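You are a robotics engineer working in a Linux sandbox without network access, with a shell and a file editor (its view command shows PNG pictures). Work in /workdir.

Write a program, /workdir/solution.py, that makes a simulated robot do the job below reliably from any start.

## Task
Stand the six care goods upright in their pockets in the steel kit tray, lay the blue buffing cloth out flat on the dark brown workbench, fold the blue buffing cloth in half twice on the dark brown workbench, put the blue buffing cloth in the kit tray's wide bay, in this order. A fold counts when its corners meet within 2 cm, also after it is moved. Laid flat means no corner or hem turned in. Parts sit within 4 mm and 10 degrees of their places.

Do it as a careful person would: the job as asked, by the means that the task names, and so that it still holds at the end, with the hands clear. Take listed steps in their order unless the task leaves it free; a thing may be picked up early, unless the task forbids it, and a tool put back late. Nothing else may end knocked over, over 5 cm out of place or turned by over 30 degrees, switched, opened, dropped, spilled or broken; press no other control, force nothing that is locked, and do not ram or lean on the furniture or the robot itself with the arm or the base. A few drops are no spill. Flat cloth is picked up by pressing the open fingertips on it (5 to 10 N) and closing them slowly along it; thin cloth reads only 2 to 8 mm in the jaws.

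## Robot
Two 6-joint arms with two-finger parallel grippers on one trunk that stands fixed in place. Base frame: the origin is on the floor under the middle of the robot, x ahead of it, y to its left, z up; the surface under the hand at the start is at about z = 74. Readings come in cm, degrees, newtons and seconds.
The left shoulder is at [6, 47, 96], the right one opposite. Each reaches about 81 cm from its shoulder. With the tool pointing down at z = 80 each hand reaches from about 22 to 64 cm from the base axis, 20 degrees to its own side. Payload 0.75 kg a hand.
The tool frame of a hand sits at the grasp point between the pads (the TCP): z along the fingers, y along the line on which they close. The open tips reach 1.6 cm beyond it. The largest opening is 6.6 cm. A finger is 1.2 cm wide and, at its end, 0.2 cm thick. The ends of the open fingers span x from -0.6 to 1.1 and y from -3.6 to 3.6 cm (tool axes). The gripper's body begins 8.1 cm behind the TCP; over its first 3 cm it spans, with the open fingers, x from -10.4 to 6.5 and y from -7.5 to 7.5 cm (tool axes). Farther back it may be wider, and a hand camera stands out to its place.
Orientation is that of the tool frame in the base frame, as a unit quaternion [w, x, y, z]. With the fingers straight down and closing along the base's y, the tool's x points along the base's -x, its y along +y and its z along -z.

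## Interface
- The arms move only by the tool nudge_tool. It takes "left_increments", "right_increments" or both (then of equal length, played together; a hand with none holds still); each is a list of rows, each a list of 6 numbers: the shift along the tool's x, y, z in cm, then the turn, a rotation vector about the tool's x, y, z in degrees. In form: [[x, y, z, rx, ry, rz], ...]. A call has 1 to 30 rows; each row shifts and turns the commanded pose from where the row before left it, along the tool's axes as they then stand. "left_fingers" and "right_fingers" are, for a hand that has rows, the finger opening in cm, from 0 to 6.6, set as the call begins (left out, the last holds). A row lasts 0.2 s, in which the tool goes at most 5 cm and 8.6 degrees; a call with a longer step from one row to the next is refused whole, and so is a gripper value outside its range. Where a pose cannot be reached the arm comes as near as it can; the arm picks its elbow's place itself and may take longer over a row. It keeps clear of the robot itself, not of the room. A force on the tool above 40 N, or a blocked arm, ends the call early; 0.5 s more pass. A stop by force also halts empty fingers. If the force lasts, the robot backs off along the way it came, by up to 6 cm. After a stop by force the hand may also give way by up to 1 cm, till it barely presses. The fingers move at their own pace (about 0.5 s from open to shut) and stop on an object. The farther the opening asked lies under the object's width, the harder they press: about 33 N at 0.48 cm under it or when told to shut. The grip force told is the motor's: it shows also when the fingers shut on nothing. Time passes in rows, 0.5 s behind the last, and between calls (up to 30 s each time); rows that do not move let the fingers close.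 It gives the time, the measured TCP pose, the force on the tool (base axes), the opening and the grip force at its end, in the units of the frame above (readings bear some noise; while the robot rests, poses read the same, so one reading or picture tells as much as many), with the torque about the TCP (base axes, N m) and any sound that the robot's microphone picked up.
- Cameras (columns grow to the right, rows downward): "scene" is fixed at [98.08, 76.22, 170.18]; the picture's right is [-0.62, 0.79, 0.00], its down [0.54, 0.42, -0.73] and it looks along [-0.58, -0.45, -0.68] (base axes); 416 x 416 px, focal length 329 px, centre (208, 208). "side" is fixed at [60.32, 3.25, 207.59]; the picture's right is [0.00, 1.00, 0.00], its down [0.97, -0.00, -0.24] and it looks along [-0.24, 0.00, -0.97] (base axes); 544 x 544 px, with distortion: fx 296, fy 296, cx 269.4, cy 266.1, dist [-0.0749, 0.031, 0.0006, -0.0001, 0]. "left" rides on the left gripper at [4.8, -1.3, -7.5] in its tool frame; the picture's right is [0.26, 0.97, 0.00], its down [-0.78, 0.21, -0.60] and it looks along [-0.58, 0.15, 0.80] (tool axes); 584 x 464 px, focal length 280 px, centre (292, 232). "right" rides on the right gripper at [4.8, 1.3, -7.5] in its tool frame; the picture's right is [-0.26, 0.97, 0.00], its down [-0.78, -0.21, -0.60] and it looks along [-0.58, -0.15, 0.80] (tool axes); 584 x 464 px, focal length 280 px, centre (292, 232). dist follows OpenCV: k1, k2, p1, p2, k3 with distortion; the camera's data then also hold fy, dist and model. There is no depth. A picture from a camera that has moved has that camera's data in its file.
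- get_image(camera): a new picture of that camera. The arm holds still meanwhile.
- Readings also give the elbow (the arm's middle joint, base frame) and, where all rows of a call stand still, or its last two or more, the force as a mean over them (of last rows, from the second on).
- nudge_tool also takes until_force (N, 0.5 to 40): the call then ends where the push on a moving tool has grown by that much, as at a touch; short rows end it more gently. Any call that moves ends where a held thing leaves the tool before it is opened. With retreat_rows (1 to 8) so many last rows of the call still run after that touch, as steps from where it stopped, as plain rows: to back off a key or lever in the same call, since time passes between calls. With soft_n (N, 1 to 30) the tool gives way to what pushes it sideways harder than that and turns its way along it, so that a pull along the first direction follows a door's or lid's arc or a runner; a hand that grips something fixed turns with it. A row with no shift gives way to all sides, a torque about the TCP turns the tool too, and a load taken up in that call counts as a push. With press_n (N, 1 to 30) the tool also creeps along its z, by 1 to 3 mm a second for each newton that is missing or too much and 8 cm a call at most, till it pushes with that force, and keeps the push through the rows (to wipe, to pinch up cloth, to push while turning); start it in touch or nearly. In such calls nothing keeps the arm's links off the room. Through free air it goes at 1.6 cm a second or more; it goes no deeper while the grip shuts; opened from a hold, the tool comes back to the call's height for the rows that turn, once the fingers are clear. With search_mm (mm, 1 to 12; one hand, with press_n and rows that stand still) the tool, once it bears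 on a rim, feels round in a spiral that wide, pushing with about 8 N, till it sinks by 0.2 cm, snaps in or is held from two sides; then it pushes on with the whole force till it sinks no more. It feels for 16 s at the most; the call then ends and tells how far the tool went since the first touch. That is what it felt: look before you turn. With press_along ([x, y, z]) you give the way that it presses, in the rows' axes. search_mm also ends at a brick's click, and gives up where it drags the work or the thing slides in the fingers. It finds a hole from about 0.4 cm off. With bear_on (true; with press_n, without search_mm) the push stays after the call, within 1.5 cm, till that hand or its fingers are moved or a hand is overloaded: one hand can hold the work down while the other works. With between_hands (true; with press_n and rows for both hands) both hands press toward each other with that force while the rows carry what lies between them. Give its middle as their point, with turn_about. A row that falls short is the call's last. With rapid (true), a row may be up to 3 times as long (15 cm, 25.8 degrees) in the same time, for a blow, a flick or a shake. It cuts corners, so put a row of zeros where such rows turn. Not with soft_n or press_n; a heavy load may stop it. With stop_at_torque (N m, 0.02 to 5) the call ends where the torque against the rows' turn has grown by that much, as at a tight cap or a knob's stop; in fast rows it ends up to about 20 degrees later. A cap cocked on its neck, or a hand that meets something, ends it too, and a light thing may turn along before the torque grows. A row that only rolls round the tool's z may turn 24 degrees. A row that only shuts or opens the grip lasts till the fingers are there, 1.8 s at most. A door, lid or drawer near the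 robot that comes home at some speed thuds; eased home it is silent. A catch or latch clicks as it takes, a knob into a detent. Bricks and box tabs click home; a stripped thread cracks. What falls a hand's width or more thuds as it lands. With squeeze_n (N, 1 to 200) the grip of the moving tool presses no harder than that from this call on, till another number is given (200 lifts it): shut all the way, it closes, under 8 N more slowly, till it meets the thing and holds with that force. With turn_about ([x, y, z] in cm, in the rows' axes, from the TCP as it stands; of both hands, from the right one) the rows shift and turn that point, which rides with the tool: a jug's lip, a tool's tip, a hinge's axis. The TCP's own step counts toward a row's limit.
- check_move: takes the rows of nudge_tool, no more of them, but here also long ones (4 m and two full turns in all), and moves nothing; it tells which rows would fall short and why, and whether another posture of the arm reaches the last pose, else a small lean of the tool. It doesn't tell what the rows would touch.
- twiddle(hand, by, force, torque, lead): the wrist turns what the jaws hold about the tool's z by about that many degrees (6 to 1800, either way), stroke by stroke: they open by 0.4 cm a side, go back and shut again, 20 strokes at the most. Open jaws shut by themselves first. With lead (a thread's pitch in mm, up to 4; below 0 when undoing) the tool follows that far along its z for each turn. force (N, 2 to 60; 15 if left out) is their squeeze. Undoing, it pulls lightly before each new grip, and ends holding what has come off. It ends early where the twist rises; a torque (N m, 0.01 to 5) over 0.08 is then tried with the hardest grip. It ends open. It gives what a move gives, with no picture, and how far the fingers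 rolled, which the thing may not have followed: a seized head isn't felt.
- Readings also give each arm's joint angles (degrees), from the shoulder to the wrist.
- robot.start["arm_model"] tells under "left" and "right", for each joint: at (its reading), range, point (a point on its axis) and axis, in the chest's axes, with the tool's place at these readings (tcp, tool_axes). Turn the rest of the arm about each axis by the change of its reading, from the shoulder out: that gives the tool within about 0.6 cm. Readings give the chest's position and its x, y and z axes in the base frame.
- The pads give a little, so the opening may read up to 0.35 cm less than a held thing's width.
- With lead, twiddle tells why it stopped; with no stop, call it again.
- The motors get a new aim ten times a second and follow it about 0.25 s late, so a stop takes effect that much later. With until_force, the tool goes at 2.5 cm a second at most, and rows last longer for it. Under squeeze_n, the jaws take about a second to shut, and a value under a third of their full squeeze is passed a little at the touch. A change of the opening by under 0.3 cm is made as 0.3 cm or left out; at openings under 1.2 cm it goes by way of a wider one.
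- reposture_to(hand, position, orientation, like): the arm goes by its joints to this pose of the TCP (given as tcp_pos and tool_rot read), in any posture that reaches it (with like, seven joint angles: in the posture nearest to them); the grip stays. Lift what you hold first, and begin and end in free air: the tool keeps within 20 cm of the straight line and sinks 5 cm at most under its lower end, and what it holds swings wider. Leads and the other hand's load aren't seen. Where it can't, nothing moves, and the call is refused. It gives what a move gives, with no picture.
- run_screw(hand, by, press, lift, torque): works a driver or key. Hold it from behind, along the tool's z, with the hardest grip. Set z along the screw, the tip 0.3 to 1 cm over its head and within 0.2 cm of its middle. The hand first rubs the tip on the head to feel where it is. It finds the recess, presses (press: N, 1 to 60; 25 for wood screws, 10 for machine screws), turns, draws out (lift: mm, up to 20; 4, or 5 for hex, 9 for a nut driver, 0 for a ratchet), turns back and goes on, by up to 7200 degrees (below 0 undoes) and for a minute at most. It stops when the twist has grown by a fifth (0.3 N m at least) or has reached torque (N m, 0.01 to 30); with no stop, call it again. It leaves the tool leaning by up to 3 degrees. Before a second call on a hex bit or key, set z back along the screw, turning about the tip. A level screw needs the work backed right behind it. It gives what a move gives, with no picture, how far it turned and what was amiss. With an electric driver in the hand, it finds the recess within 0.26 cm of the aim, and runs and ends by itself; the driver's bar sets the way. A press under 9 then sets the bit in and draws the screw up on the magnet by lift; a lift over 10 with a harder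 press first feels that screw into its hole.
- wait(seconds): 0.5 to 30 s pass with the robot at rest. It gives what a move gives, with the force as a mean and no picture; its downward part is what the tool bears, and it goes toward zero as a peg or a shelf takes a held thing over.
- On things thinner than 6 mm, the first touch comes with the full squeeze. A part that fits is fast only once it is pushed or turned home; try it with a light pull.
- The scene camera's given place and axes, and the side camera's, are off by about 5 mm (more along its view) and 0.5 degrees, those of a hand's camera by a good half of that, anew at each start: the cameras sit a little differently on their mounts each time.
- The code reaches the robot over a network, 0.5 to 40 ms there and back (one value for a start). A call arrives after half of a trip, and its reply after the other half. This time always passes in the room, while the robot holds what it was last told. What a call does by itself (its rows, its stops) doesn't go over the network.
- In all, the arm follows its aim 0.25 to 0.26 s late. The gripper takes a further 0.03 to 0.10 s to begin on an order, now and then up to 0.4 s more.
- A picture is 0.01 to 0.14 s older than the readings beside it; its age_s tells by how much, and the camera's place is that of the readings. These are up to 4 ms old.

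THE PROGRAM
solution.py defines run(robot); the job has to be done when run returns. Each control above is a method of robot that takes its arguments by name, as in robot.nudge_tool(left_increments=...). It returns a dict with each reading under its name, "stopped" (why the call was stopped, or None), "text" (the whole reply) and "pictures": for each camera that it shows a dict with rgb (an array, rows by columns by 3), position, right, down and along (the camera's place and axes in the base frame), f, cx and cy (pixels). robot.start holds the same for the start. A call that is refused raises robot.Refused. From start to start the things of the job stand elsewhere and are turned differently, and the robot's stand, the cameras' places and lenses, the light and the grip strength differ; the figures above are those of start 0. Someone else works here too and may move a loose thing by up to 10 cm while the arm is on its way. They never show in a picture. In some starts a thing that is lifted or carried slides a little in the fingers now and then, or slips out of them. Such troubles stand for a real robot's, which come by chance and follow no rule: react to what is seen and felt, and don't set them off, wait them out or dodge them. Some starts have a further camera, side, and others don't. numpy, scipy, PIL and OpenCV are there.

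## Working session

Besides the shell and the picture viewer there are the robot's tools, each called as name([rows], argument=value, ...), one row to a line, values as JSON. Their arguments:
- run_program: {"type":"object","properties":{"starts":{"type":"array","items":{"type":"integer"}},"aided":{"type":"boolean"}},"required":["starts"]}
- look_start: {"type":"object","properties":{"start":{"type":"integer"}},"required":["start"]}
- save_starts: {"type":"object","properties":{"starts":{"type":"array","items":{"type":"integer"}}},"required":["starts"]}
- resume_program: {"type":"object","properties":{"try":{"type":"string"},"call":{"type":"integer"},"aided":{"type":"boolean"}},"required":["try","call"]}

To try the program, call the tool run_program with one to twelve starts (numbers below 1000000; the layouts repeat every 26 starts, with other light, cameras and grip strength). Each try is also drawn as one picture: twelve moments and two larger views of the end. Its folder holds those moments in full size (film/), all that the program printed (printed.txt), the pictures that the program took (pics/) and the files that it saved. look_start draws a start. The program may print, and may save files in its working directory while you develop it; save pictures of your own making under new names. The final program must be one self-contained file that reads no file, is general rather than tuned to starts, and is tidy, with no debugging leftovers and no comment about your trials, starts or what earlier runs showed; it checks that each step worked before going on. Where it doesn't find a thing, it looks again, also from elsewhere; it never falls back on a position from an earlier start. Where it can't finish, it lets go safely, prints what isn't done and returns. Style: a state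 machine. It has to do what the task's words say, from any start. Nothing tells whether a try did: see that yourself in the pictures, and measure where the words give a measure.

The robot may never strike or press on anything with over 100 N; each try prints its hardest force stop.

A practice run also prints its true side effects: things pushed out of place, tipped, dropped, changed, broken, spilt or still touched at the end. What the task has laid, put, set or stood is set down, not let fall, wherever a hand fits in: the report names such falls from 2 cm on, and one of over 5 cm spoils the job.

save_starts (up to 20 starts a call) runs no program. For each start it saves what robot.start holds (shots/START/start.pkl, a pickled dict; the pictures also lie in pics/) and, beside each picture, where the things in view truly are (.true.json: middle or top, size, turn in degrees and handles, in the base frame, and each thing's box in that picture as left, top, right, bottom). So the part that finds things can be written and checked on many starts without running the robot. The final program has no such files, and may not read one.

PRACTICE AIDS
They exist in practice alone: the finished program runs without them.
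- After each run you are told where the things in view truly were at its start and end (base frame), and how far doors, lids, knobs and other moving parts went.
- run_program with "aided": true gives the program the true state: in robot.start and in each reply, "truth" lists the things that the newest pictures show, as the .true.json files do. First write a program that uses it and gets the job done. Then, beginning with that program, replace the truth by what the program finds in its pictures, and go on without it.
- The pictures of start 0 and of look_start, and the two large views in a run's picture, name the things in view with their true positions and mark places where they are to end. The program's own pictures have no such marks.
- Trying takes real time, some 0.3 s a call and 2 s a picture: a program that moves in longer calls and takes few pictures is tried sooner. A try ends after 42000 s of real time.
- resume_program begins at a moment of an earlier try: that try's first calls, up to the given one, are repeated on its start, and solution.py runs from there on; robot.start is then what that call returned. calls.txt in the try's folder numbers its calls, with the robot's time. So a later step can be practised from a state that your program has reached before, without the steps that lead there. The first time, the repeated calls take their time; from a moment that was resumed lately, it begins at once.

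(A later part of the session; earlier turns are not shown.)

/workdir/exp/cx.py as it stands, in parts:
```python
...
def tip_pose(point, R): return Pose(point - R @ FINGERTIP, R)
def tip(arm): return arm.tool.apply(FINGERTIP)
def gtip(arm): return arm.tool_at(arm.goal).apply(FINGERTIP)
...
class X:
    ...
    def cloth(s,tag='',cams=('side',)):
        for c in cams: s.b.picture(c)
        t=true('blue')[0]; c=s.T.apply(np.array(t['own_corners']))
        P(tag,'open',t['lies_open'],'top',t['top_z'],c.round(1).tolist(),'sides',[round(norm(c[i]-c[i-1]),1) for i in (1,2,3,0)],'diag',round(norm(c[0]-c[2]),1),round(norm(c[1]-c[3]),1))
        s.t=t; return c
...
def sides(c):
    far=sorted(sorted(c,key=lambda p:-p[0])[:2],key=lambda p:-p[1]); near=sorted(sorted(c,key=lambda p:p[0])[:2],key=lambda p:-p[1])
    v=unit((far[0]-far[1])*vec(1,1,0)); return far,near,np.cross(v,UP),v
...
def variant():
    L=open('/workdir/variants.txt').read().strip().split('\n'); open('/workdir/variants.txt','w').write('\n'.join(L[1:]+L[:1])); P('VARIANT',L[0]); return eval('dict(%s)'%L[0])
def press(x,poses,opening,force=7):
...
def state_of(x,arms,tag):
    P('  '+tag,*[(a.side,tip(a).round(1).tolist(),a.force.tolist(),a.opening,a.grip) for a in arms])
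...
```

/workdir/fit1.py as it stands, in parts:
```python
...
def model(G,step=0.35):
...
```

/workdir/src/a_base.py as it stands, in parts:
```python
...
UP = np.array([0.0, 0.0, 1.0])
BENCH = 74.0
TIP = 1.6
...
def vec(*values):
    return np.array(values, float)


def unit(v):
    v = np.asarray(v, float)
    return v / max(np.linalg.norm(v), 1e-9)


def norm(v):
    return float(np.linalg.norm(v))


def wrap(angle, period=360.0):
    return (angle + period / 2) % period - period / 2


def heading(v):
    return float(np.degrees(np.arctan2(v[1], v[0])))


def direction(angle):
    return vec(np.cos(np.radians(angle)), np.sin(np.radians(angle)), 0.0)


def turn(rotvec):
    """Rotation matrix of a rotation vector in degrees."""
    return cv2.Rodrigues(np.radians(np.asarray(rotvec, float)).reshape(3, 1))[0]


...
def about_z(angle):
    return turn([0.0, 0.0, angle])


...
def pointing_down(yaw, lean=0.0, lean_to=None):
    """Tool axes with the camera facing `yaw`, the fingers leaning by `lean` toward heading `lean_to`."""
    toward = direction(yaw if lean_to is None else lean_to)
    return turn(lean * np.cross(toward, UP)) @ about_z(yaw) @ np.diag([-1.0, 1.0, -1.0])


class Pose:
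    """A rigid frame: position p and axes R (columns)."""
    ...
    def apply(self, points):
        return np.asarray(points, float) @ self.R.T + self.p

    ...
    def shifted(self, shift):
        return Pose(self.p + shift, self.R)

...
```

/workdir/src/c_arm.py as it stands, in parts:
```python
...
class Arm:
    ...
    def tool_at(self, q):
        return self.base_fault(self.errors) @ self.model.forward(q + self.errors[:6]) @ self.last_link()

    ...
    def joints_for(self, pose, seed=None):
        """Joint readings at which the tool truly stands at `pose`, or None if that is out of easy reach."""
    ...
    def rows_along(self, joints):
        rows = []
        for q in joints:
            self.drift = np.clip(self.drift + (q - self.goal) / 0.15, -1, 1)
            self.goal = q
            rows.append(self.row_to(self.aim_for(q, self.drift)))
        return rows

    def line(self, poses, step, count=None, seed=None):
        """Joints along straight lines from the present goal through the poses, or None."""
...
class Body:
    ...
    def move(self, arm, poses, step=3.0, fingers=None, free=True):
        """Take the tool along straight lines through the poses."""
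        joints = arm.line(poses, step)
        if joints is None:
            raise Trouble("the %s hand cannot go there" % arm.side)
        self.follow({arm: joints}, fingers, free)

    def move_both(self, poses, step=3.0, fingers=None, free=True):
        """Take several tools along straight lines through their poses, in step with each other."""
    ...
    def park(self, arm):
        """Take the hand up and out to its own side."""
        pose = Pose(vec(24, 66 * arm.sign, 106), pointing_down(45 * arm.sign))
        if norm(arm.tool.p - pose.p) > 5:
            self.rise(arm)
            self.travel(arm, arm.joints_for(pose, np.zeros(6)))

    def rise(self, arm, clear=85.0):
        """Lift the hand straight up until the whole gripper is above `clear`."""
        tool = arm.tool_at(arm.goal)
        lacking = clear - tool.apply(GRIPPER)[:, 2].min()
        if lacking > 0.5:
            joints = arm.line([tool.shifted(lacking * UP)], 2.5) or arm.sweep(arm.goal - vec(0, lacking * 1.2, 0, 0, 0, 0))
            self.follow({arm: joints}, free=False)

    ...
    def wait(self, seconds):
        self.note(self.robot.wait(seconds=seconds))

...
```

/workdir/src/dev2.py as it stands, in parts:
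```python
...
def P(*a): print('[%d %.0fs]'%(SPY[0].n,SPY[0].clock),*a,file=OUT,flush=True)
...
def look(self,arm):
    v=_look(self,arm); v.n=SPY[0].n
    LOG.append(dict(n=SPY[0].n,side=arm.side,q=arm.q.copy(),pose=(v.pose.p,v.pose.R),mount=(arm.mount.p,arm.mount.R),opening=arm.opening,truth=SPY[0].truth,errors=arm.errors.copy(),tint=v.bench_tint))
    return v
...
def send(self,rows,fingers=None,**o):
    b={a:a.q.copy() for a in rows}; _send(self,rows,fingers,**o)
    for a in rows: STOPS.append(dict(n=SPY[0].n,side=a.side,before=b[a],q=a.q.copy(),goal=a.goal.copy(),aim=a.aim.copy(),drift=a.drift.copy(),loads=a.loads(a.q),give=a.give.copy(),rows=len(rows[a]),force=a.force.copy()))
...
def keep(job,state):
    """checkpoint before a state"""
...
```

```bash
cd /workdir && cat exp/cx.py exp/c1.py exp/c4.py exp/c5.py; cat show.sh mk.sh
```

```text
# cloth experiment helpers (truth guided)
FINGERTIP = vec(0.35, 0, TIP)
def tip_pose(point, R): return Pose(point - R @ FINGERTIP, R)
def tip(arm): return arm.tool.apply(FINGERTIP)
def gtip(arm): return arm.tool_at(arm.goal).apply(FINGERTIP)
def holding(arm, point, yaw, least=0):
    out = heading(point - arm.shoulder)
    for lean in np.arange(least, 80, 1.0):
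        pose = tip_pose(point, pointing_down(yaw, lean, out))
        reach = pose.apply(arm.model.wrist) - arm.shoulder
        if norm(reach) < 54: break
    return pose
def softness(arm):
    J=arm.model.jacobian(arm.goal)[1][2]
    return float((J**2*vec(0.16,0.16,0.19,0.5,0.5,0.5)).sum()*0.573)
class X:
    def __init__(s,job):
        s.job=job; s.b=job.body; s.L,s.R=job.left,job.right; s.yaw={}
        s.b.picture('side'); t=true('steel kit tray')[0]
        s.T=Pose(job.world.tray.p-vec(*t['centre'][:2],0),np.eye(3)); P('gauge',s.T.p)
    def cloth(s,tag='',cams=('side',)):
        for c in cams: s.b.picture(c)
        t=true('blue')[0]; c=s.T.apply(np.array(t['own_corners']))
        P(tag,'open',t['lies_open'],'top',t['top_z'],c.round(1).tolist(),'sides',[round(norm(c[i]-c[i-1]),1) for i in (1,2,3,0)],'diag',round(norm(c[0]-c[2]),1),round(norm(c[1]-c[3]),1))
        s.t=t; return c
    def pinch_pose(s,arm,point,closing,free=0,quiet=False):
        best=None
        for d in sorted(range(-free,free+1,10),key=abs):
            for side in (90,-90):
                yaw=closing+d+side; out=heading(point-arm.shoulder)
                for lean in range(0,50,4):
                    lean*=np.sign(np.cos(np.radians(yaw-out)))
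                    pose=tip_pose(point,pointing_down(yaw,lean)); q=arm.joints_for(pose,np.zeros(6))
                    if q is not None and q[2]>28 and q[1]<67 and arm.joints_for(pose.shifted(8*UP),q) is not None:
                        cost=abs(lean)+abs(d)/2+abs(wrap(yaw-out))/10
                        if best is None or cost<best[0]: best=(cost,pose,q,yaw,lean)
                        break
        s.yaw[arm]=best[3]
        if not quiet: P('  pinch pose',arm.side,point,'yaw',round(best[3]),'lean',best[4])
        return best[1:3]
    def pinch(s,what,opening=3.5,force=8.0,squeeze=60,look=True):
        """what: {arm:(point,closing,free)}"""
        b=s.b; poses={}
        for arm,(point,closing,free) in what.items():
            pose,q=s.pinch_pose(arm,vec(*point[:2],BENCH),closing,free); poses[arm]=pose
            b.rise(arm,80); b.travel(arm,arm.joints_for(pose.shifted(8*UP),q),81,opening)
        b.move_both({a:[p.shifted(1.5*UP)] for a,p in poses.items()},2.0)
        b.settle(list(poses),0.3)
        soft={a:softness(a) for a in poses}; depth={a:force*soft[a]-0.2 for a in poses}
        b.move_both({a:[p.shifted(-depth[a]*UP)] for a,p in poses.items()},0.5,free=False)
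        for k in range(2):
            if all(abs(a.force[2]-force)<3 for a in poses): break
            P('  adjust',[(a.side,a.force[2],round(soft[a],3),tip(a)[2].round(2)) for a in poses])
            for a in poses: depth[a]+=(force-a.force[2])*soft[a]*0.8*(abs(a.force[2]-force)>2)
            b.move_both({a:[p.shifted(-depth[a]*UP)] for a,p in poses.items()},0.5,free=False)
        for a in poses:
            P('  pressed',a.side,tip(a),a.force)
            if look: b.look(a)
        b.send({a:[[0.0]*6] for a in poses},0.0,squeeze_n=squeeze)
        for a in poses: P('  shut',a.side,tip(a),a.force,a.opening,a.grip)
        b.move_both({a:[p.shifted(2.5*UP)] for a,p in poses.items()},0.8,free=False)
        for a in poses:
            P('  lifted',a.side,tip(a),a.force,a.opening,a.grip)
            if look: b.look(a)
    def go(s,paths,step=3.0,yaws=None,least=0,free=False):
        """paths: {arm:[tip points]}"""
        poses={}
        n=None
        for arm,pts in paths.items():
            pts=[gtip(arm)]+[np.array(p,float) for p in pts]; y0=s.yaw[arm]; y1=(yaws or {}).get(arm,y0); y1=y0+wrap(y1-y0)
            fine=[a+(b-a)*t for a,b in zip(pts,pts[1:]) for t in ((0.34,0.67,1) if len(pts)<5 else (1,))]
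            poses[arm]=[holding(arm,p,y0+(y1-y0)*(i+1)/len(fine),least) for i,p in enumerate(fine)]; s.yaw[arm]=y1
        s.b.move_both(poses,step,free=free)
        P('  at',*[(a.side,tip(a).round(1).tolist(),(tip(a)-gtip(a)).round(1).tolist(),a.force.tolist(),a.opening,a.grip) for a in paths])
    def drop(s,arms,opening=3.0,up=8):
        s.b.fingers(arms,opening)
        s.b.move_both({a:[a.tool_at(a.goal).shifted(up*UP)] for a in arms},2.0,free=False)
    def overview(s,arm,point,d=(34,38,42,46)):
        s.b.rise(arm); s.b.travel(arm,next(arm.viewpoints(vec(*point[:2],BENCH),d)),fingers=OPEN); return s.b.look(arm)
def trial(x,what,opening=4.0,force=8.0,squeeze=60,roll=0.0,steps=None,look=False,tag=''):
    b=x.b; poses={}
    for arm,(point,closing) in what.items():
        pose,q=x.pinch_pose(arm,vec(*point[:2],BENCH),closing,0,quiet=True)
        poses[arm]=tip_pose(vec(*point[:2],BENCH),pose.R@turn((roll,0,0)))
        if norm(arm.tool.p-pose.p)>14 or norm(turn_of(arm.tool.R@pose.R.T))>40: b.travel(arm,arm.joints_for(pose.shifted(5*UP),q),78,opening)
    b.move_both({a:[p.shifted(3*UP),p.shifted(1.0*UP)] for a,p in poses.items()},2.5,fingers=opening)
    b.move_both({a:[p.shifted(-(force*softness(a)*0.8-0.2)*UP)] for a,p in poses.items()},0.5,free=False)
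    info={a:'F %.0f z %.2f roll %.1f M %.2f'%(a.force[2],tip(a)[2],np.degrees(a.tool.R[2,1]),np.array(SPY[0].last[a.side+'_moment'])@a.tool.R[:,0]) for a in poses}
    if look:
        for a in poses: b.look(a)
    t0=SPY[0].clock
    try:
        for o in steps or [0.0]: b.send({a:[[0.0]*6] for a in poses},o,squeeze_n=squeeze)
    except Slip as e: P('slip in closing',str(e)[:60])
    for a in poses: info[a]+=' shut %.2f/%.0f in %.1fs'%(a.opening,a.grip,SPY[0].clock-t0)
    try: b.move_both({a:[p.shifted(2.5*UP)] for a,p in poses.items()},1.0,free=False)
    except Slip as e: P('slip',str(e)[:40])
    for a in poses:
        n=b.look(a).n if look else 0
        P('TRIAL',tag,'o',opening,a.side,info[a],'lifted %.2f/%.0f'%(a.opening,a.grip),n)
    try: b.move_both({a:[p.shifted(0.8*UP)] for a,p in poses.items()},1.5,free=False)
    except Slip as e: P('slip',str(e)[:40])
    b.send({a:[[0.0]*6] for a in poses},opening)
    b.move_both({a:[p.shifted(3*UP)] for a,p in poses.items()},2.5,free=False)
def main(robot):
    job,state=revive(); experiment(job)
def drag_lay(x,yc,w,far,near,h,step=2.0):
    L,R=x.L,x.R
    x.go({L:[(far,yc+w/2,74+h+3)],R:[(far,yc-w/2,74+h+3)]}); x.b.wait(1.0)
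    path=[(far+(near-far)*t,75.2+(h+1.8)*(1-t)) for t in np.linspace(0,1,8)[1:]]
    e=[0]*(len(path)-2)+[0.4,0.8]
    x.go({L:[(a,yc+w/2-k,z) for (a,z),k in zip(path,e)],R:[(a,yc-w/2+k,z) for (a,z),k in zip(path,e)]},step)
def sides(c):
    far=sorted(sorted(c,key=lambda p:-p[0])[:2],key=lambda p:-p[1]); near=sorted(sorted(c,key=lambda p:p[0])[:2],key=lambda p:-p[1])
    v=unit((far[0]-far[1])*vec(1,1,0)); return far,near,np.cross(v,UP),v
def stretch(x,yc,w,z=106,xx=45):
    L,R=x.L,x.R
    for k in range(8):
        x.go({L:[(xx,yc+w/2,z)],R:[(xx,yc-w/2,z)]})
        lag=w-(tip(L)[1]-tip(R)[1])
        if lag>0.7: return w-lag
        w+=1.5
    return w
def arc(a,b,height,end=75.4,n=9):
    return [vec(*(a[:2]+(b[:2]-a[:2])*t),a[2]+(end-a[2])*t+height*np.sin(np.pi*t)**0.8) for t in np.linspace(0,1,n+1)[1:-1]]+[vec(*b[:2],end)]
def watch_drop(x,arms,opening=3.0):
    x.b.fingers(arms,opening)
    for up in (0,2,3,4):
        if up: x.b.move_both({a:[a.tool_at(a.goal).shifted(up*UP)] for a in arms},1.5,free=False)
        for a in arms: x.b.look(a)
        x.cloth('drop+%d'%up)
def first(x):
    L,R=x.L,x.R
    c=x.cloth('start'); m=x.T.apply(x.t['centre'])
    inside=lambda i,d=1.6: c[i]+d*unit((m-c[i])*vec(1,1,0))
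    x.pinch({L:(inside(3),heading(m-c[3])+90,40),R:(inside(1),heading(m-c[1])+90,40)},look=False)
    x.go({L:[gtip(L)+12*UP,(42,10,102)],R:[gtip(R)+12*UP,(42,-20,102)]},yaws={L:-90,R:90})
def variant():
    L=open('/workdir/variants.txt').read().strip().split('\n'); open('/workdir/variants.txt','w').write('\n'.join(L[1:]+L[:1])); P('VARIANT',L[0]); return eval('dict(%s)'%L[0])
def press(x,poses,opening,force=7):
    b=x.b
    for arm,pose in poses.items():
        if norm(arm.tool.p-pose.p)>14 or norm(turn_of(arm.tool.R@pose.R.T))>40:
            b.rise(arm,80); b.travel(arm,arm.joints_for(pose.shifted(6*UP),np.zeros(6)),79,opening)
    b.move_both({a:[p.shifted(3*UP),p.shifted(1.0*UP)] for a,p in poses.items()},2.5,fingers=opening)
    b.settle(list(poses),0.25)
    b.move_both({a:[p.shifted(-(force*softness(a)*0.8-0.2)*UP)] for a,p in poses.items()},0.5,free=False)
    P('  pressed',*[(a.side,tip(a).round(1).tolist(),a.force.tolist()) for a in poses])
def gather(x,shifts,opening,steps=(0.0,),**o):
    """close while shifting"""
    b=x.b; start={a:a.tool_at(a.goal) for a in shifts}; before=opening
    for s in steps:
        t0=SPY[0].clock; n=max(1,int(round((before-s)/0.8)))
        j={a:a.line([start[a].shifted(sh*(1-s/opening))],1,n) for a,sh in shifts.items()}
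        try: b.send({a:a.rows_along(p) for a,p in j.items()},s,**o)
        except Slip as e: P('slip',str(e)[:60])
        P('  closing',s,'%.1fs'%(SPY[0].clock-t0),*[(a.side,a.opening,a.grip,a.force.tolist()) for a in shifts]); before=s
def state_of(x,arms,tag):
    P('  '+tag,*[(a.side,tip(a).round(1).tolist(),a.force.tolist(),a.opening,a.grip) for a in arms])
def cloth_likeness(view):
    tint=view.tint-view.bench_tint.astype(np.float32); blueness=tint[...,1]-tint[...,0]
    return np.clip(np.minimum((blueness+0.3*tint[...,2]-0.42)/0.3,(blueness-0.12)/0.1)+0.5,0,1)
def see_corner(view,guess,out,z=BENCH+0.1,r=5):
    ch=Chart(guess[:2]-r,guess[:2]+r,0.08); px=view.project(ch.points(z))
    m=cv2.morphologyEx(((sample(cloth_likeness(view),px)>0.5)&view.shows(px)).astype(np.uint8),cv2.MORPH_OPEN,np.ones((3,3),np.uint8))
    n,lab,st,_=cv2.connectedComponentsWithStats(m); pts=ch.xy[lab==1+st[1:,4].argmax()]
    return vec(*pts[(pts@out[:2]).argmax()],BENCH)
def peek(x,what,back=4.5,up=5,z=BENCH+0.1):
    """what {arm:(corner,outward,yaw)}"""
    b=x.b; res={}; poses={}
    for a,(c,out,yaw) in what.items():
        for lean in range(0,50,4):
            pose=tip_pose(vec(*c[:2],BENCH+up)+back*direction(yaw)*(1-lean/60),pointing_down(yaw,lean,heading(c-a.shoulder))); q=a.joints_for(pose,np.zeros(6))
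            if q is not None and q[2]>24: break
        b.rise(a,79); b.travel(a,q,78,OPEN)
    for a,(c,out,yaw) in what.items():
        res[a]=see_corner(b.look(a),c,out,z); P('  corner',a.side,res[a],'vs truth',res[a]-c)
    return res
def experiment(job):
    x=X(job); L,R=x.L,x.R
    first(x)
    drag_lay(x,-7,41,58,34,22); x.cloth('laid')
    x.drop([L,R],4.5)
    c=x.cloth('released'); m=x.T.apply(x.t['centre'])
    inside=lambda i,d=2.0: c[i]+d*unit((m-c[i])*vec(1,1,0))
    x.pinch({L:(inside(2),heading(m-c[2])+90,60),R:(inside(1,1.2),heading(m-c[1])+90,40)},look=False)
    x.go({L:[gtip(L)+12*UP,(42,7,106)],R:[gtip(R)+12*UP,(42,-21,106)]},yaws={L:-90,R:90}); x.cloth('up')
    w=stretch(x,-7,31)
    drag_lay(x,-7,w,65,29,28); x.cloth('laid')
    x.drop([L,R],4.5); c=x.cloth('round2')
    far,near,u,v=sides(c); d,e=0.8,2.6
    x.pinch({L:(far[0]-d*u-e*v,heading(v),0),R:(far[1]-d*u+e*v,heading(v),0)},opening=4.0)
    x.go({L:[gtip(L)+12*UP,(55,8,106)],R:[gtip(R)+12*UP,(55,-22,106)]},yaws={L:0,R:0}); x.cloth('up')
    w=stretch(x,-7,30,xx=55); x.b.look(L); x.b.look(R)
    drag_lay(x,-7,w,65,29,28); x.cloth('laid')
    watch_drop(x,[L,R],4.5)
    x.b.park(L); x.overview(R,(43,-7),(42,46,50)); c=x.cloth('flat'); keep(job,'flat')
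BASE='/workdir/runs/014_start1/ck_277.pkl'; CALL=317
def lay(x,poses,start,run,h0,end=1.0,step=2.0,n=6):
    """poses: {arm:R}; start {arm:xy}; run: vector"""
    b=x.b
    b.move_both({a:[tip_pose(vec(*start[a][:2],BENCH+h0),R)] for a,R in poses.items()},3.0,free=False); b.wait(1.0)
    x.cloth('hang')
    b.move_both({a:[tip_pose(vec(*start[a][:2],BENCH+h0+(end-h0)*t)+run*t,R) for t in np.linspace(0,1,n+1)[1:]] for a,R in poses.items()},step,free=False)
def mid1(x,e=2.0,o=4.0,h=17.0,run=-22,x0=54,pull=0.3,look=True):
    L,R=x.L,x.R; b=x.b
    c=x.cloth('flat'); far,near,u,v=sides(c); flat=lambda p:vec(*p[:2],BENCH)
    b.send({a:[[0.0]*6] for a in (L,R)},o,squeeze_n=200)
    sg={L:-1,R:1}; M={L:flat(far[0]+near[0])/vec(2,2,1)+sg[L]*e*v,R:flat(far[1]+near[1])/vec(2,2,1)+sg[R]*e*v+vec(0,0.6,0)}
    poses={a:x.pinch_pose(a,M[a],heading(u),0)[0] for a in sg}
    press(x,poses,o)
    gather(x,{a:0*v for a in sg},o)
    b.move_both({a:[poses[a].shifted(3*UP)] for a in sg},1.0,free=False); state_of(x,sg,'lifted')
    if look: b.look(L); b.look(R)
    b.move_both({a:[poses[a].shifted(h*UP-sg[a]*pull*v)] for a in sg},2.0,free=False); state_of(x,sg,'up')
    mid=(M[L]+M[R])/2; st={a:M[a]-sg[a]*pull*v+(x0-mid[0])*u for a in sg}
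    x.go({a:[vec(*st[a][:2],BENCH+h)] for a in sg}); b.wait(1.0); x.cloth('hang',('side','scene'))
    x.go({a:[vec(*st[a][:2],BENCH+h+(1.2-h)*t)+run*u*t+(t==1)*sg[a]*pull*v for t in np.linspace(0,1,7)[1:]] for a in sg},2.0); x.cloth('down')
    if look: b.look(L); b.look(R)
    b.send({a:[[0.0]*6] for a in sg},o); x.cloth('open')
    b.move_both({a:[a.tool_at(a.goal).shifted(12*UP)] for a in sg},1.5,free=False)
    c1=x.cloth('folded'); P('RESULT',[((c1[i]-c1[j])).round(1).tolist() for i,j in ((0,1),(3,2))])
    if look: b.look(L); b.look(R)
    return c1
def mid2(x,arm,o=4.0,h=22.0,run=27,y0=-20,off=0.0,look=True):
    b=x.b; b.park(b.other(arm))
    c=x.cloth('strip'); A,B=(c[0]+c[1])/2,(c[2]+c[3])/2; v=unit((B-A)*vec(1,1,0)); u=np.cross(v,UP); m=x.T.apply(x.t['centre'])
    u*=np.sign((m-A)@u); M=vec(*((A+B)/2+(7.0+off)*u)[:2],BENCH)
    pose=x.pinch_pose(arm,M,heading(v),0)[0]
    press(x,{arm:pose},o,9); gather(x,{arm:0*v},o)
    b.move(arm,[pose.shifted(3*UP)],1.0,free=False); state_of(x,[arm],'lifted')
    if look: b.look(arm)
    x.go({arm:[M+h*UP]},2.0)
    st=M+(y0-M[1])*v
    x.go({arm:[st+h*UP]}); b.wait(1.0); x.cloth('hang',('side','scene'))
    x.go({arm:[st+(h+(1.5-h)*t)*UP+run*v*t for t in np.linspace(0,1,7)[1:]]},2.0); x.cloth('down')
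    if look: b.look(arm)
    b.send({arm:[[0.0]*6]},o); x.cloth('open')
    b.move(arm,[arm.tool_at(arm.goal).shifted(12*UP)],1.5,free=False)
    c1=x.cloth('folded'); P('RESULT2 worst %.1f'%max(norm(p-q) for p in c1 for q in c1))
    x.overview(arm,x.T.apply(x.t['centre']),(26,30,34))
def experiment(job):
    x=X(job); L,R=x.L,x.R
    for a in (L,R): x.b.rise(a,82)
    k=variant()
    mid1(x,**k.get('one',{}))
    mid2(x,R,**k.get('two',{}))
BASE='/workdir/runs/014_start1/ck_277.pkl'; CALL=345
def experiment(job):
    x=X(job); L,R=x.L,x.R; b=x.b
    for i,(di,do,F,roll) in enumerate(variant()['t']):
        c=x.cloth('strip'); A,B=(c[0]+c[1])/2,(c[2]+c[3])/2; v=unit((B-A)*vec(1,1,0)); u=np.cross(v,UP); o=di+do
        E={R:vec(*(A+4.5*v+do*u)[:2],BENCH),L:vec(*(B-4.0*v+do*u)[:2],BENCH)}
        Rs={a:turn(roll*np.cross(-u,UP))@x.pinch_pose(a,E[a],heading(u),0,True)[0].R for a in E}
        def at(a,p,op):
            side=np.sign(Rs[a][:,1]@u); return Pose(p-Rs[a]@vec(0.35,side*(op/2+0.15),TIP),Rs[a])
        poses={a:at(a,E[a],o) for a in E}
        press(x,poses,o,F); sink={a:a.tool_at(a.goal).p-poses[a].p for a in E}
        steps=[s for s in (o-1.0,o-2.0,o-3.0,o-4.0) if s>1.2]+[0.0]
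        try:
            for s in steps:
                j={a:a.line([at(a,E[a]-(o-s)*u,s).shifted(sink[a])],1,1 if s else 2) for a in E}
                b.send({a:a.rows_along(p) for a,p in j.items()},s)
        except Slip as e: P('slip')
        state_of(x,E,'closing')
        held={a:at(a,E[a]-o*u,0) for a in E}
        try: b.move_both({a:[held[a].shifted(8*UP-3*u)] for a in E},1.2,free=False)
        except Slip as e: P('slip')
        c=x.cloth('up'); P('TRIAL',di,do,F,roll,'R %.2f/%.0f'%(R.opening,R.grip),c[[0,1],2],'L %.2f/%.0f'%(L.opening,L.grip),c[[3,2],2]); b.look(L); b.look(R)
        b.move_both({a:[held[a].shifted(1.5*UP+0.5*u)] for a in E},1.5,free=False); b.send({a:[[0.0]*6] for a in E},2.5); b.move_both({a:[held[a].shifted(6*UP+2*u)] for a in E},2.5,free=False)
    x.cloth('strip'); b.look(L); b.look(R)
#!/bin/bash
# show.sh cols scale run... : logs + hand pictures
c=$1; s=$2; shift; shift; fs=""
for r in "$@"; do d=$(ls -d runs/${r}_start*); tail -n +3 $d/out.txt | sed 's/ sides.*//' | grep -v '^\[.*\] real' | cut -c1-200; fs="$fs $(ls $d/pics/*_left.png $d/pics/*_right.png 2>/dev/null | sort -t/ -k4 -V | tail -${N:-99})"; done
python3 mont.py v/a.jpg $c $s $fs
#!/bin/bash
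cat "$@" > solution.py; python3 -c "import ast;ast.parse(open('solution.py').read())"
```

```bash
cd /workdir && cat > exp/c6.py <<'EOF'
BASE='/workdir/runs/014_start1/ck_277.pkl'
class Grip:
    """edge grasp (n = outward) or top pinch"""
    def __init__(s,x,arm,E,n,kind,di=3.0,do=1.0,roll=10,o=4.0,yaw=None):
        s.arm,s.n,s.kind=arm,n,kind; E=vec(*E[:2],BENCH)
        if kind=='edge': s.o=di+do; s.P=E-di*n; closing=heading(n)
        else: s.o=o; s.P=E-di*n; closing=heading(n)+90
        s.roll=roll
        best=None
        for side in (90,-90):
            y=closing+side
            if yaw is not None and abs(wrap(y-yaw))>90: continue
            out=heading(s.P-arm.shoulder)
            for lean in range(0,56,4):
                lean*=np.sign(np.cos(np.radians(y-out)))
                s.R=turn(roll*np.cross(-n,UP))@pointing_down(y,lean)
                q=arm.joints_for(s.at(s.o),np.zeros(6))
                if q is not None and q[2]>26 and q[1]<68:
                    cost=abs(lean)+abs(wrap(y-out))/10
                    if best is None or cost<best[0]: best=(cost,s.R,y,lean,q)
                    break
        s.R,s.yaw=best[1:3]; P('  grip',arm.side,kind,s.P,'yaw %.0f lean %.0f'%best[2:4],best[4])
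    def at(s,op):
        if s.kind=='top': return tip_pose(s.P,s.R)
        side=np.sign(s.R[:,1]@s.n); return Pose(s.P+op*s.n-s.R@vec(0.35,side*(op/2+0.15),TIP),s.R)
    def take(s,x,F=8):
        a,b=s.arm,x.b; pose=s.at(s.o)
        press(x,{a:pose},s.o,F); sink=a.tool_at(a.goal).p-pose.p
        steps=([t for t in s.o-np.arange(1,5) if t>1.2] if s.kind=='edge' else [])+[0.0]
        for t in steps:
            n=5 if s.kind=='top' else 1 if t else 2
            b.send({a:a.rows_along(a.line([s.at(t).shifted(sink)],1,n))},t)
        b.move(a,[s.at(0).shifted(0.8*UP)],1.0,free=False); state_of(x,[a],'taken')
def carry_pair(x,grips,stages,step=2.5):
    """stages: (centre xyz, turn, half-span change)"""
    mid=sum(g.P for g in grips)/2; poses={}
    for g in grips:
        poses[g.arm]=[]
        for c,ang,dw in stages:
            Z=about_z(ang); p=c+Z@(g.P-mid+dw*g.n); out=heading(p-g.arm.shoulder)
            for lean in np.arange(0,70,1.0):
                R=turn(lean*np.cross(direction(out),UP))@Z@g.R0
                pose=tip_pose(p,R)
                if norm(pose.apply(g.arm.model.wrist)-g.arm.shoulder)<55: break
            poses[g.arm].append(pose)
    x.b.move_both(poses,step,free=False)
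    P('  at',*[(a.side,tip(a).round(1).tolist(),(tip(a)-gtip(a)).round(1).tolist(),a.force.tolist(),a.opening,a.grip) for a in poses])
def fold(x,grips,h,ang,start,run,pull=0.0,end=1.3,o=3.0,look=True,tag=''):
    b=x.b
    for g in grips: g.take(x); g.R0=turn(g.roll*np.cross(-g.n,UP))@pointing_down(g.yaw)
    mid=sum(g.P for g in grips)/2
    carry_pair(x,grips,[(mid+t*UP,0,pull*min(1,t/6)) for t in (3,6,12,h)],2.0); x.cloth('up',('side','scene'))
    st=vec(*start,BENCH+h)
    carry_pair(x,grips,[(mid+h*UP+(st-mid-h*UP)*t,ang*t,pull) for t in np.linspace(0,1,7)[1:]]); b.wait(1.0); x.cloth('hang',('side','scene'))
    carry_pair(x,grips,[(st+vec(*run,end-h)*t,ang,pull*(t<1)) for t in np.linspace(0,1,7)[1:]],2.0); x.cloth('down')
    if look:
        for g in grips: b.look(g.arm)
    b.send({g.arm:[[0.0]*6] for g in grips},o); x.cloth('open')
    Z=about_z(ang)
    b.move_both({g.arm:[g.arm.tool_at(g.arm.goal).shifted(3*UP+1.0*Z@g.n),g.arm.tool_at(g.arm.goal).shifted(12*UP+3*Z@g.n)] for g in grips},1.5,free=False)
    c=x.cloth('folded'); D=[norm(c[i]-c[j]) for i in range(4) for j in range(i)]; P('RESULT',tag,np.sort(D).round(1))
    if look:
        for g in grips: b.look(g.arm)
    return c
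def two_layer(x,c,width):
    """corners -> middle of the open edge, outward normal"""
    pairs=((0,1),(2,3)) if norm(c[0]-c[1])<norm(c[0]-c[3]) else ((0,3),(1,2))
    A,B=[(c[i]+c[j])/2 for i,j in pairs]; v=unit((B-A)*vec(1,1,0)); u=np.cross(v,UP); m=x.T.apply(x.t['centre'])
    u*=np.sign((A-m)@u); return (A+B)/2,u
def experiment(job):
    global CALL
    x=X(job); L,R=x.L,x.R; b=x.b; k=variant()
    for a in (L,R): b.rise(a,82)
    b.send({a:[[0.0]*6] for a in (L,R)},4.0,squeeze_n=200)
    if k['mode']=='B':
        c=x.cloth('flat'); far,near,u,v=sides(c); d=vec(0,0.3,0)
        fold(x,[Grip(x,R,(far[0]+far[1])/2+d,u,'top',2.0,roll=0,yaw=180),Grip(x,L,(near[0]+near[1])/2+d,-u,'top',2.0,roll=0,yaw=0)],22,-90,(57,-10),(-27,0),0.3,o=4.0,look=False,tag='one')
        W=19.35; keep(job,'half')
    else: W=14.65
    c=x.cloth('half'); E,u=two_layer(x,c,W); E=E+vec(0,0.3,0); b.park(L)
    gR=Grip(x,R,E+0.3*u,u,'edge',**k.get('far',{})); gL=Grip(x,L,E-W*u,-u,**k.get('near',dict(kind='top',di=1.8,roll=15)))
    fold(x,[gR,gL],34-W+3,-90,(55,-6),(-(34-W+7),0),k.get('pull',0),tag='two')
CALL=345
EOF
./mk.sh src/[a-h]_*.py src/dev2.py exp/cx.py exp/c6.py
cat > variants.txt <<'EOF'
mode='A',far=dict(di=3,do=1,roll=12),near=dict(kind='top',di=1.8,roll=25,yaw=0)
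mode='A',far=dict(di=3,do=1,roll=12),near=dict(kind='edge',di=2.5,do=1,roll=30)
mode='B',far=dict(di=3,do=1,roll=10),near=dict(kind='top',di=1.8,roll=10,yaw=0)
EOF
```

```text
(no output)
```

resume_program(try="026_start1", call=345, aided=true)

```text
start 1: the program ran to its end; ended at 471 s after 15 calls; force stops 0; side effects: ck cloth is still touched; picture: runs/030_start1/film.png
truly, at the start (base frame, cm): steel kit tray middle [37.1, 32.0, 75.4], turned -91.0 degrees; polish bottle middle [59.5, 35.2, 78.4], turned -171.0 degrees; wax jar middle [62.9, 8.6, 76.0], turned -174.0 degrees; buffing bar middle [72.6, 32.4, 77.1], turned -46.0 degrees; buffing bar middle [60.2, 19.6, 77.1], turned 83.0 degrees; scouring block middle [75.7, 38.5, 76.3], turned 22.0 degrees; hand brush middle [60.2, 27.6, 76.5], turned -128.0 degrees; blue buffing cloth middle [47.2, -7.3, 76.7], its own corners [[48.4, -13.6, 74.2], [57.3, -13.3, 74.1], [50.3, -12.5, 79.3], [38.9, 1.7, 74.1]], 17% lying open; dark brown workbench top [60.0, -30.5, 74.0], turned -90.0 degrees; kit tray's wide bay top [37.0, 28.5, 74.4], turned -91.0 degrees
truly, at the end (base frame, cm): steel kit tray middle [37.2, 31.9, 75.4], turned -92.0 degrees; polish bottle middle [28.0, 41.8, 78.8], turned -169.0 degrees; wax jar middle [33.4, 41.6, 76.4], turned -125.0 degrees; buffing bar middle [38.8, 43.3, 77.5], turned -92.0 degrees; buffing bar middle [38.7, 39.5, 77.5], turned 89.0 degrees; scouring block middle [42.9, 41.4, 76.7], turned 88.0 degrees; hand brush middle [47.3, 41.2, 76.9], turned -92.0 degrees; blue buffing cloth middle [39.0, -5.3, 74.4], its own corners [[47.6, -22.9, 74.1], [46.2, -24.2, 74.4], [45.1, 13.7, 74.6], [45.7, 13.4, 74.5]], 47% lying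 open; dark brown workbench top [60.0, -30.5, 74.0], turned -90.0 degrees; kit tray's wide bay top [37.1, 28.4, 74.4], turned -92.0 degrees; washer middle [70.8, -34.7, 76.0], turned -90.0 degrees; sleeve nut middle [72.8, -32.5, 76.3], turned 36.0 degrees; sleeve nut middle [74.6, -31.7, 76.4], turned -83.0 degrees; sleeve nut middle [76.8, -30.6, 76.3], turned -16.0 degrees; wide washer middle [75.7, -33.0, 76.0], turned 131.0 degrees; washer middle [73.0, -36.3, 76.8], turned -90.0 degrees
EXC
```

```bash
cd /workdir && cut -c1-220 runs/030_start1/out.txt
```

```text
[277 447s] REVIVED /workdir/runs/014_start1/ck_277.pkl 43.32 finish
[348 449s] gauge [-0.36 -0.27  0.  ]
[348 449s] VARIANT mode='A',far=dict(di=3,do=1,roll=12),near=dict(kind='top',di=1.8,roll=25,yaw=0)
[350 450s] half open 0.51 top 75.6 [[46.6, -23.5, 74.1], [46.0, -23.6, 74.1], [43.5, 15.9, 74.6], [44.1, 15.7, 74.5]] sides [0.6, 39.6, 0.6, 39.3] diag 39.5 39.3
[351 455s]   grip right edge [42.39 -3.71 74.  ] yaw 94 lean 16 [ 42.8   66.42  39.45  15.42  76.28 -53.92]
[351 455s]   grip left top [32.26 -4.36 74.  ] yaw 4 lean 0 [ 71.27  56.51  61.61 -30.03  57.68  88.02]
[354 459s]   pressed ('right', [44.4, -3.6, 74.7], [-5.2, -6.6, 13.7])
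[358 463s]   taken ('right', [42.3, -3.9, 74.5], [3.6, 4.4, 0.2], 0.25, 5.1)
[359 470s] STOPPED nudge_tool stopped in row 30 (left hand): the arm was blocked (hand on the other arm); the commanded pose is now the measured one
[360 471s] Traceback (most recent call last):
  File "solution.py", line 2024, in run
    try: main(robot)
         ~~~~^^^^^^^
  File "solution.py", line 2134, in main
    job,state=revive(); experiment(job)
                        ~~~~~~~~~~^^^^^
  File "solution.py", line 2288, in experiment
    fold(x,[gR,gL],34-W+3,-90,(55,-6),(-(34-W+7),0),k.get('pull',0),tag='two')
    ~~~~^^^^^^^^^^^^^^^^^^^^^^^^^^^^^^^^^^^^^^^^^^^^^^^^^^^^^^^^^^^^^^^^^^^^^^
  File "solution.py", line 2256, in fold
    for g in grips: g.take(x); g.R0=turn(g.roll*np.cross(-g.n,UP))@pointing_down(g.yaw)
                    ~~~~~~^^^
  File "solution.py", line 2234, in take
    press(x,{a:pose},s.o,F); sink=a.tool_at(a.goal).p-pose.p
    ~~~~~^^^^^^^^^^^^^^^^^^
  File "solution.py", line 2172, in press
    b.rise(arm,80); b.travel(arm,arm.joints_for(pose.shifted(6*UP),np.zeros(6)),79,opening)
                    ~~~~~~~~^^^^^^^^^^^^^^^^^^^^^^^^^^^^^^^^^^^^^^^^^^^^^^^^^^^^^^^^^^^^^^^
  File "solution.py", line 653, in travel
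    self.follow({arm: path}, fingers)
    ~~~~~~~~~~~^^^^^^^^^^^^^^^^^^^^^^
  File "solution.py", line 620, in follow
    self.send({arm: arm.rows_along(path) for arm, path in joints.items()}, fingers)
    ~~~~~~~~~^^^^^^^^^^^^^^^^^^^^^^^^^^^^^^^^^^^^^^^^^^^^^^^^^^^^^^^^^^^^^^^^^^^^^^
  File "solution.py", line 1973, in send
    b={a:a.q.copy() for a in rows}; _send(self,rows,fingers,**o)
                                    ~~~~~^^^^^^^^^^^^^^^^^^^^^^^
  File "solution.py", line 615, in send
    raise Slip(stopped)
<run_path>.Slip: stopped in row 30 (left hand): the arm was blocked (hand on the other arm); the commanded pose is now the measured one

[360 471s] real 58.50244927406311
```

```bash
cd /workdir && ls runs/030_start1/film | tail -5; tail -3 runs/030_start1/calls.txt | cut -c1-300; grep -n "def gripper_cloud" -A22 src/f_plan.py; sed -n 1,110p src/f_plan.py
```

```text
07_471s.png
08_471s.png
09_471s.png
10_471s.png
11_471s.png
358 462.9 s nudge_tool
359 469.8 s nudge_tool
360 470.6 s reposture_to
10:def gripper_cloud(opening):
11-    """Points all over the gripper and the wrist, in the tool frame."""
12-    parts = [box_points(np.linspace(-10.4, 6.5, 12), np.linspace(-7.5, 7.5, 11), (-8.1,)),
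13-             box_points((-10.4, 6.5), np.linspace(-7.5, 7.5, 11), (-9.6, -11.1)),
14-             round_points(*[(4.5, z) for z in (-14, -17, -20, -23)])[::3]]
15-    for side in (-1, 1):
16-        sections = finger_points(side, opening).reshape(3, 4, 3)
17-        for a, b in zip(sections, sections[1:]):
18-            corners = np.linspace(a, b, 8)
19-            parts += [corners.reshape(-1, 3), ((corners[:, :2] + corners[:, 2:]) / 2).reshape(-1, 3)]
20-    return np.vstack(parts)
21-
22-
23-def distance_chart(mask):
24-    """For each cell of the bench's chart, the distance in cm to the nearest cell of the mask."""
25-    return np.minimum(cv2.distanceTransform((~mask).astype(np.uint8), cv2.DIST_L2, 3) * BENCH_CHART.cell, 99)
26-
27-
28-def on_chart(chart, points):
29-    """Values of a chart of the bench under the points."""
30-    index = np.clip(np.round(BENCH_CHART.cells(points)), 0, np.array(BENCH_CHART.shape[::-1]) - 1).astype(int)
31-    return chart[index[..., 1], index[..., 0]]
32-


# ---------------------------------------------------------------- what stands where, and how to move it

BIN_TOP, HEAP_TOP = 86.0, 80.0
PLATE_FRONT, PLATE_TOP = 18.3, 84.0


@functools.lru_cache(maxsize=None)
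def gripper_cloud(opening):
    """Points all over the gripper and the wrist, in the tool frame."""
    parts = [box_points(np.linspace(-10.4, 6.5, 12), np.linspace(-7.5, 7.5, 11), (-8.1,)),
             box_points((-10.4, 6.5), np.linspace(-7.5, 7.5, 11), (-9.6, -11.1)),
             round_points(*[(4.5, z) for z in (-14, -17, -20, -23)])[::3]]
    for side in (-1, 1):
        sections = finger_points(side, opening).reshape(3, 4, 3)
        for a, b in zip(sections, sections[1:]):
            corners = np.linspace(a, b, 8)
            parts += [corners.reshape(-1, 3), ((corners[:, :2] + corners[:, 2:]) / 2).reshape(-1, 3)]
    return np.vstack(parts)


def distance_chart(mask):
    """For each cell of the bench's chart, the distance in cm to the nearest cell of the mask."""
    return np.minimum(cv2.distanceTransform((~mask).astype(np.uint8), cv2.DIST_L2, 3) * BENCH_CHART.cell, 99)


def on_chart(chart, points):
    """Values of a chart of the bench under the points."""
    index = np.clip(np.round(BENCH_CHART.cells(points)), 0, np.array(BENCH_CHART.shape[::-1]) - 1).astype(int)
    return chart[index[..., 1], index[..., 0]]


class World:
    """What is known to stand on the bench."""

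    def __init__(self, tray):
        self.tray, self.tray_doubt = tray, np.zeros((3, 3))
        self.things = []
        self.bare = np.zeros(BENCH_CHART.shape, bool)
        self.to_bin = self.to_cloth = distance_chart(self.bare)

    def chart(self, views):
        """Note where the bench is bare, and where the bin and the cloth are."""
        self.bare = np.any([bench_grain(view)[1] > 0 for view in views], axis=0)
        points = BENCH_CHART.points(BENCH)

        def covered_by(colour):
            seen = np.any([(sample(view.likeness(colour), view.project(points)) > 0.5) & view.shows(view.project(points))
                           for view in views], axis=0)
            return cv2.morphologyEx((seen & ~self.bare).astype(np.uint8), cv2.MORPH_OPEN, np.ones((7, 7), np.uint8)) > 0

        self.to_bin = distance_chart(covered_by("orange")) - 2.5
        self.to_cloth = distance_chart(covered_by("blue") & (ndimage.binary_fill_holes(
            cv2.morphologyEx(self.bare.astype(np.uint8), cv2.MORPH_CLOSE, np.ones((25, 25), np.uint8)))))

    def tray_touched(self, by=1.0):
        self.tray_doubt = self.tray_doubt + np.diag((by * vec(0.3, 0.3, 1.0)) ** 2)

    def move_tray(self, tray):
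        for thing in self.things:
            if thing.pocket is not None:
                thing.pose = tray @ self.tray.inverse() @ thing.pose
        self.tray = tray

    def track_tray(self, view):
        """Fit a hand's view to the tray, and move the tray by its likely share of the misfit.

        Returns the tray as it stands relative to that camera and how unsure its pockets' place is, or None."""
        view, read = copy.copy(view), view.pose
        for thing in self.things:
            if thing.pocket is not None:
                view.hide(thing.points, 4)
        goods = np.max([view.likeness(colour) for colour in ("red", "yellow", "green", "pink", "blue")], axis=0) > 0.7
        view.hidden = view.hidden | cv2.dilate(cv2.erode(goods.astype(np.uint8), np.ones((5, 5))), np.ones((15, 15)))
        lever = -np.column_stack([np.eye(6)[:, :2], np.append(np.radians(np.cross(UP, read.p - self.tray.p)), UP)])
        scatter = np.linalg.inv(spread(0.2, 0.2, 0.15, 0.4, 0.4, 0.4)) + lever @ self.tray_doubt @ lever.T
        fits = []
        for shift in [np.zeros(3)] + [0.6 * direction(angle) for angle in range(0, 360, 60)]:
            view.pose = read
            share, information = fit_view(view, self.tray.shifted(shift), np.linalg.inv(scatter), (12, 8, 5, 3, 3))
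            fits.append((share - 0.05 * norm(shift), shift, view.pose, information))
            if share > 0.85:
                break
        share, shift, pose, information = max(fits, key=lambda fit: fit[0])
        P('  tray share %.2f' % share, len(fits), len(visible_edges(view, self.tray)[0]), shift, read.twist_to(pose))
        if share < 0.68:
            return None
        seen = read @ pose.inverse() @ self.tray.shifted(shift)
        x, y, yaw = self.tray_doubt @ lever.T @ np.linalg.solve(scatter, read.twist_to(pose))
        noise = np.linalg.inv(information + 1e-3 * np.eye(6))
        self.tray_doubt = self.tray_doubt - self.tray_doubt @ lever.T @ np.linalg.solve(scatter + noise, lever @ self.tray_doubt)
        self.move_tray(self.tray.moved(vec(x + shift[0], y + shift[1], 0, 0, 0, yaw)))
        swing = np.hstack([np.eye(3), np.radians(np.cross(np.eye(3), seen.apply((STRIP, 0, FOAM)) - read.p)).T])[:2]
        return seen, np.sqrt(np.trace(swing @ np.linalg.inv(np.linalg.inv(scatter) + information) @ swing.T))

    @staticmethod
    def on_bench(point):
        return 14 < point[0] < 88 and -60 < point[1] < 84

    def level_at(self, point):
        """The height of the surface under a point."""
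        x, y, _ = self.tray.local(point)
        return BENCH if abs(x) > TRAY_HALF[0] or abs(y) > TRAY_HALF[1] else FOAM if x < STRIP_EDGE else FLOOR

    def pocket_pose(self, number, yaw=0.0):
        return Pose(np.append(POCKETS[number][1], FLOOR), about_z(yaw))

    def in_pocket(self, number, checked=False):
        return Thing(KINDS[POCKETS[number][0]], self.tray @ self.pocket_pose(number), number, checked)
```

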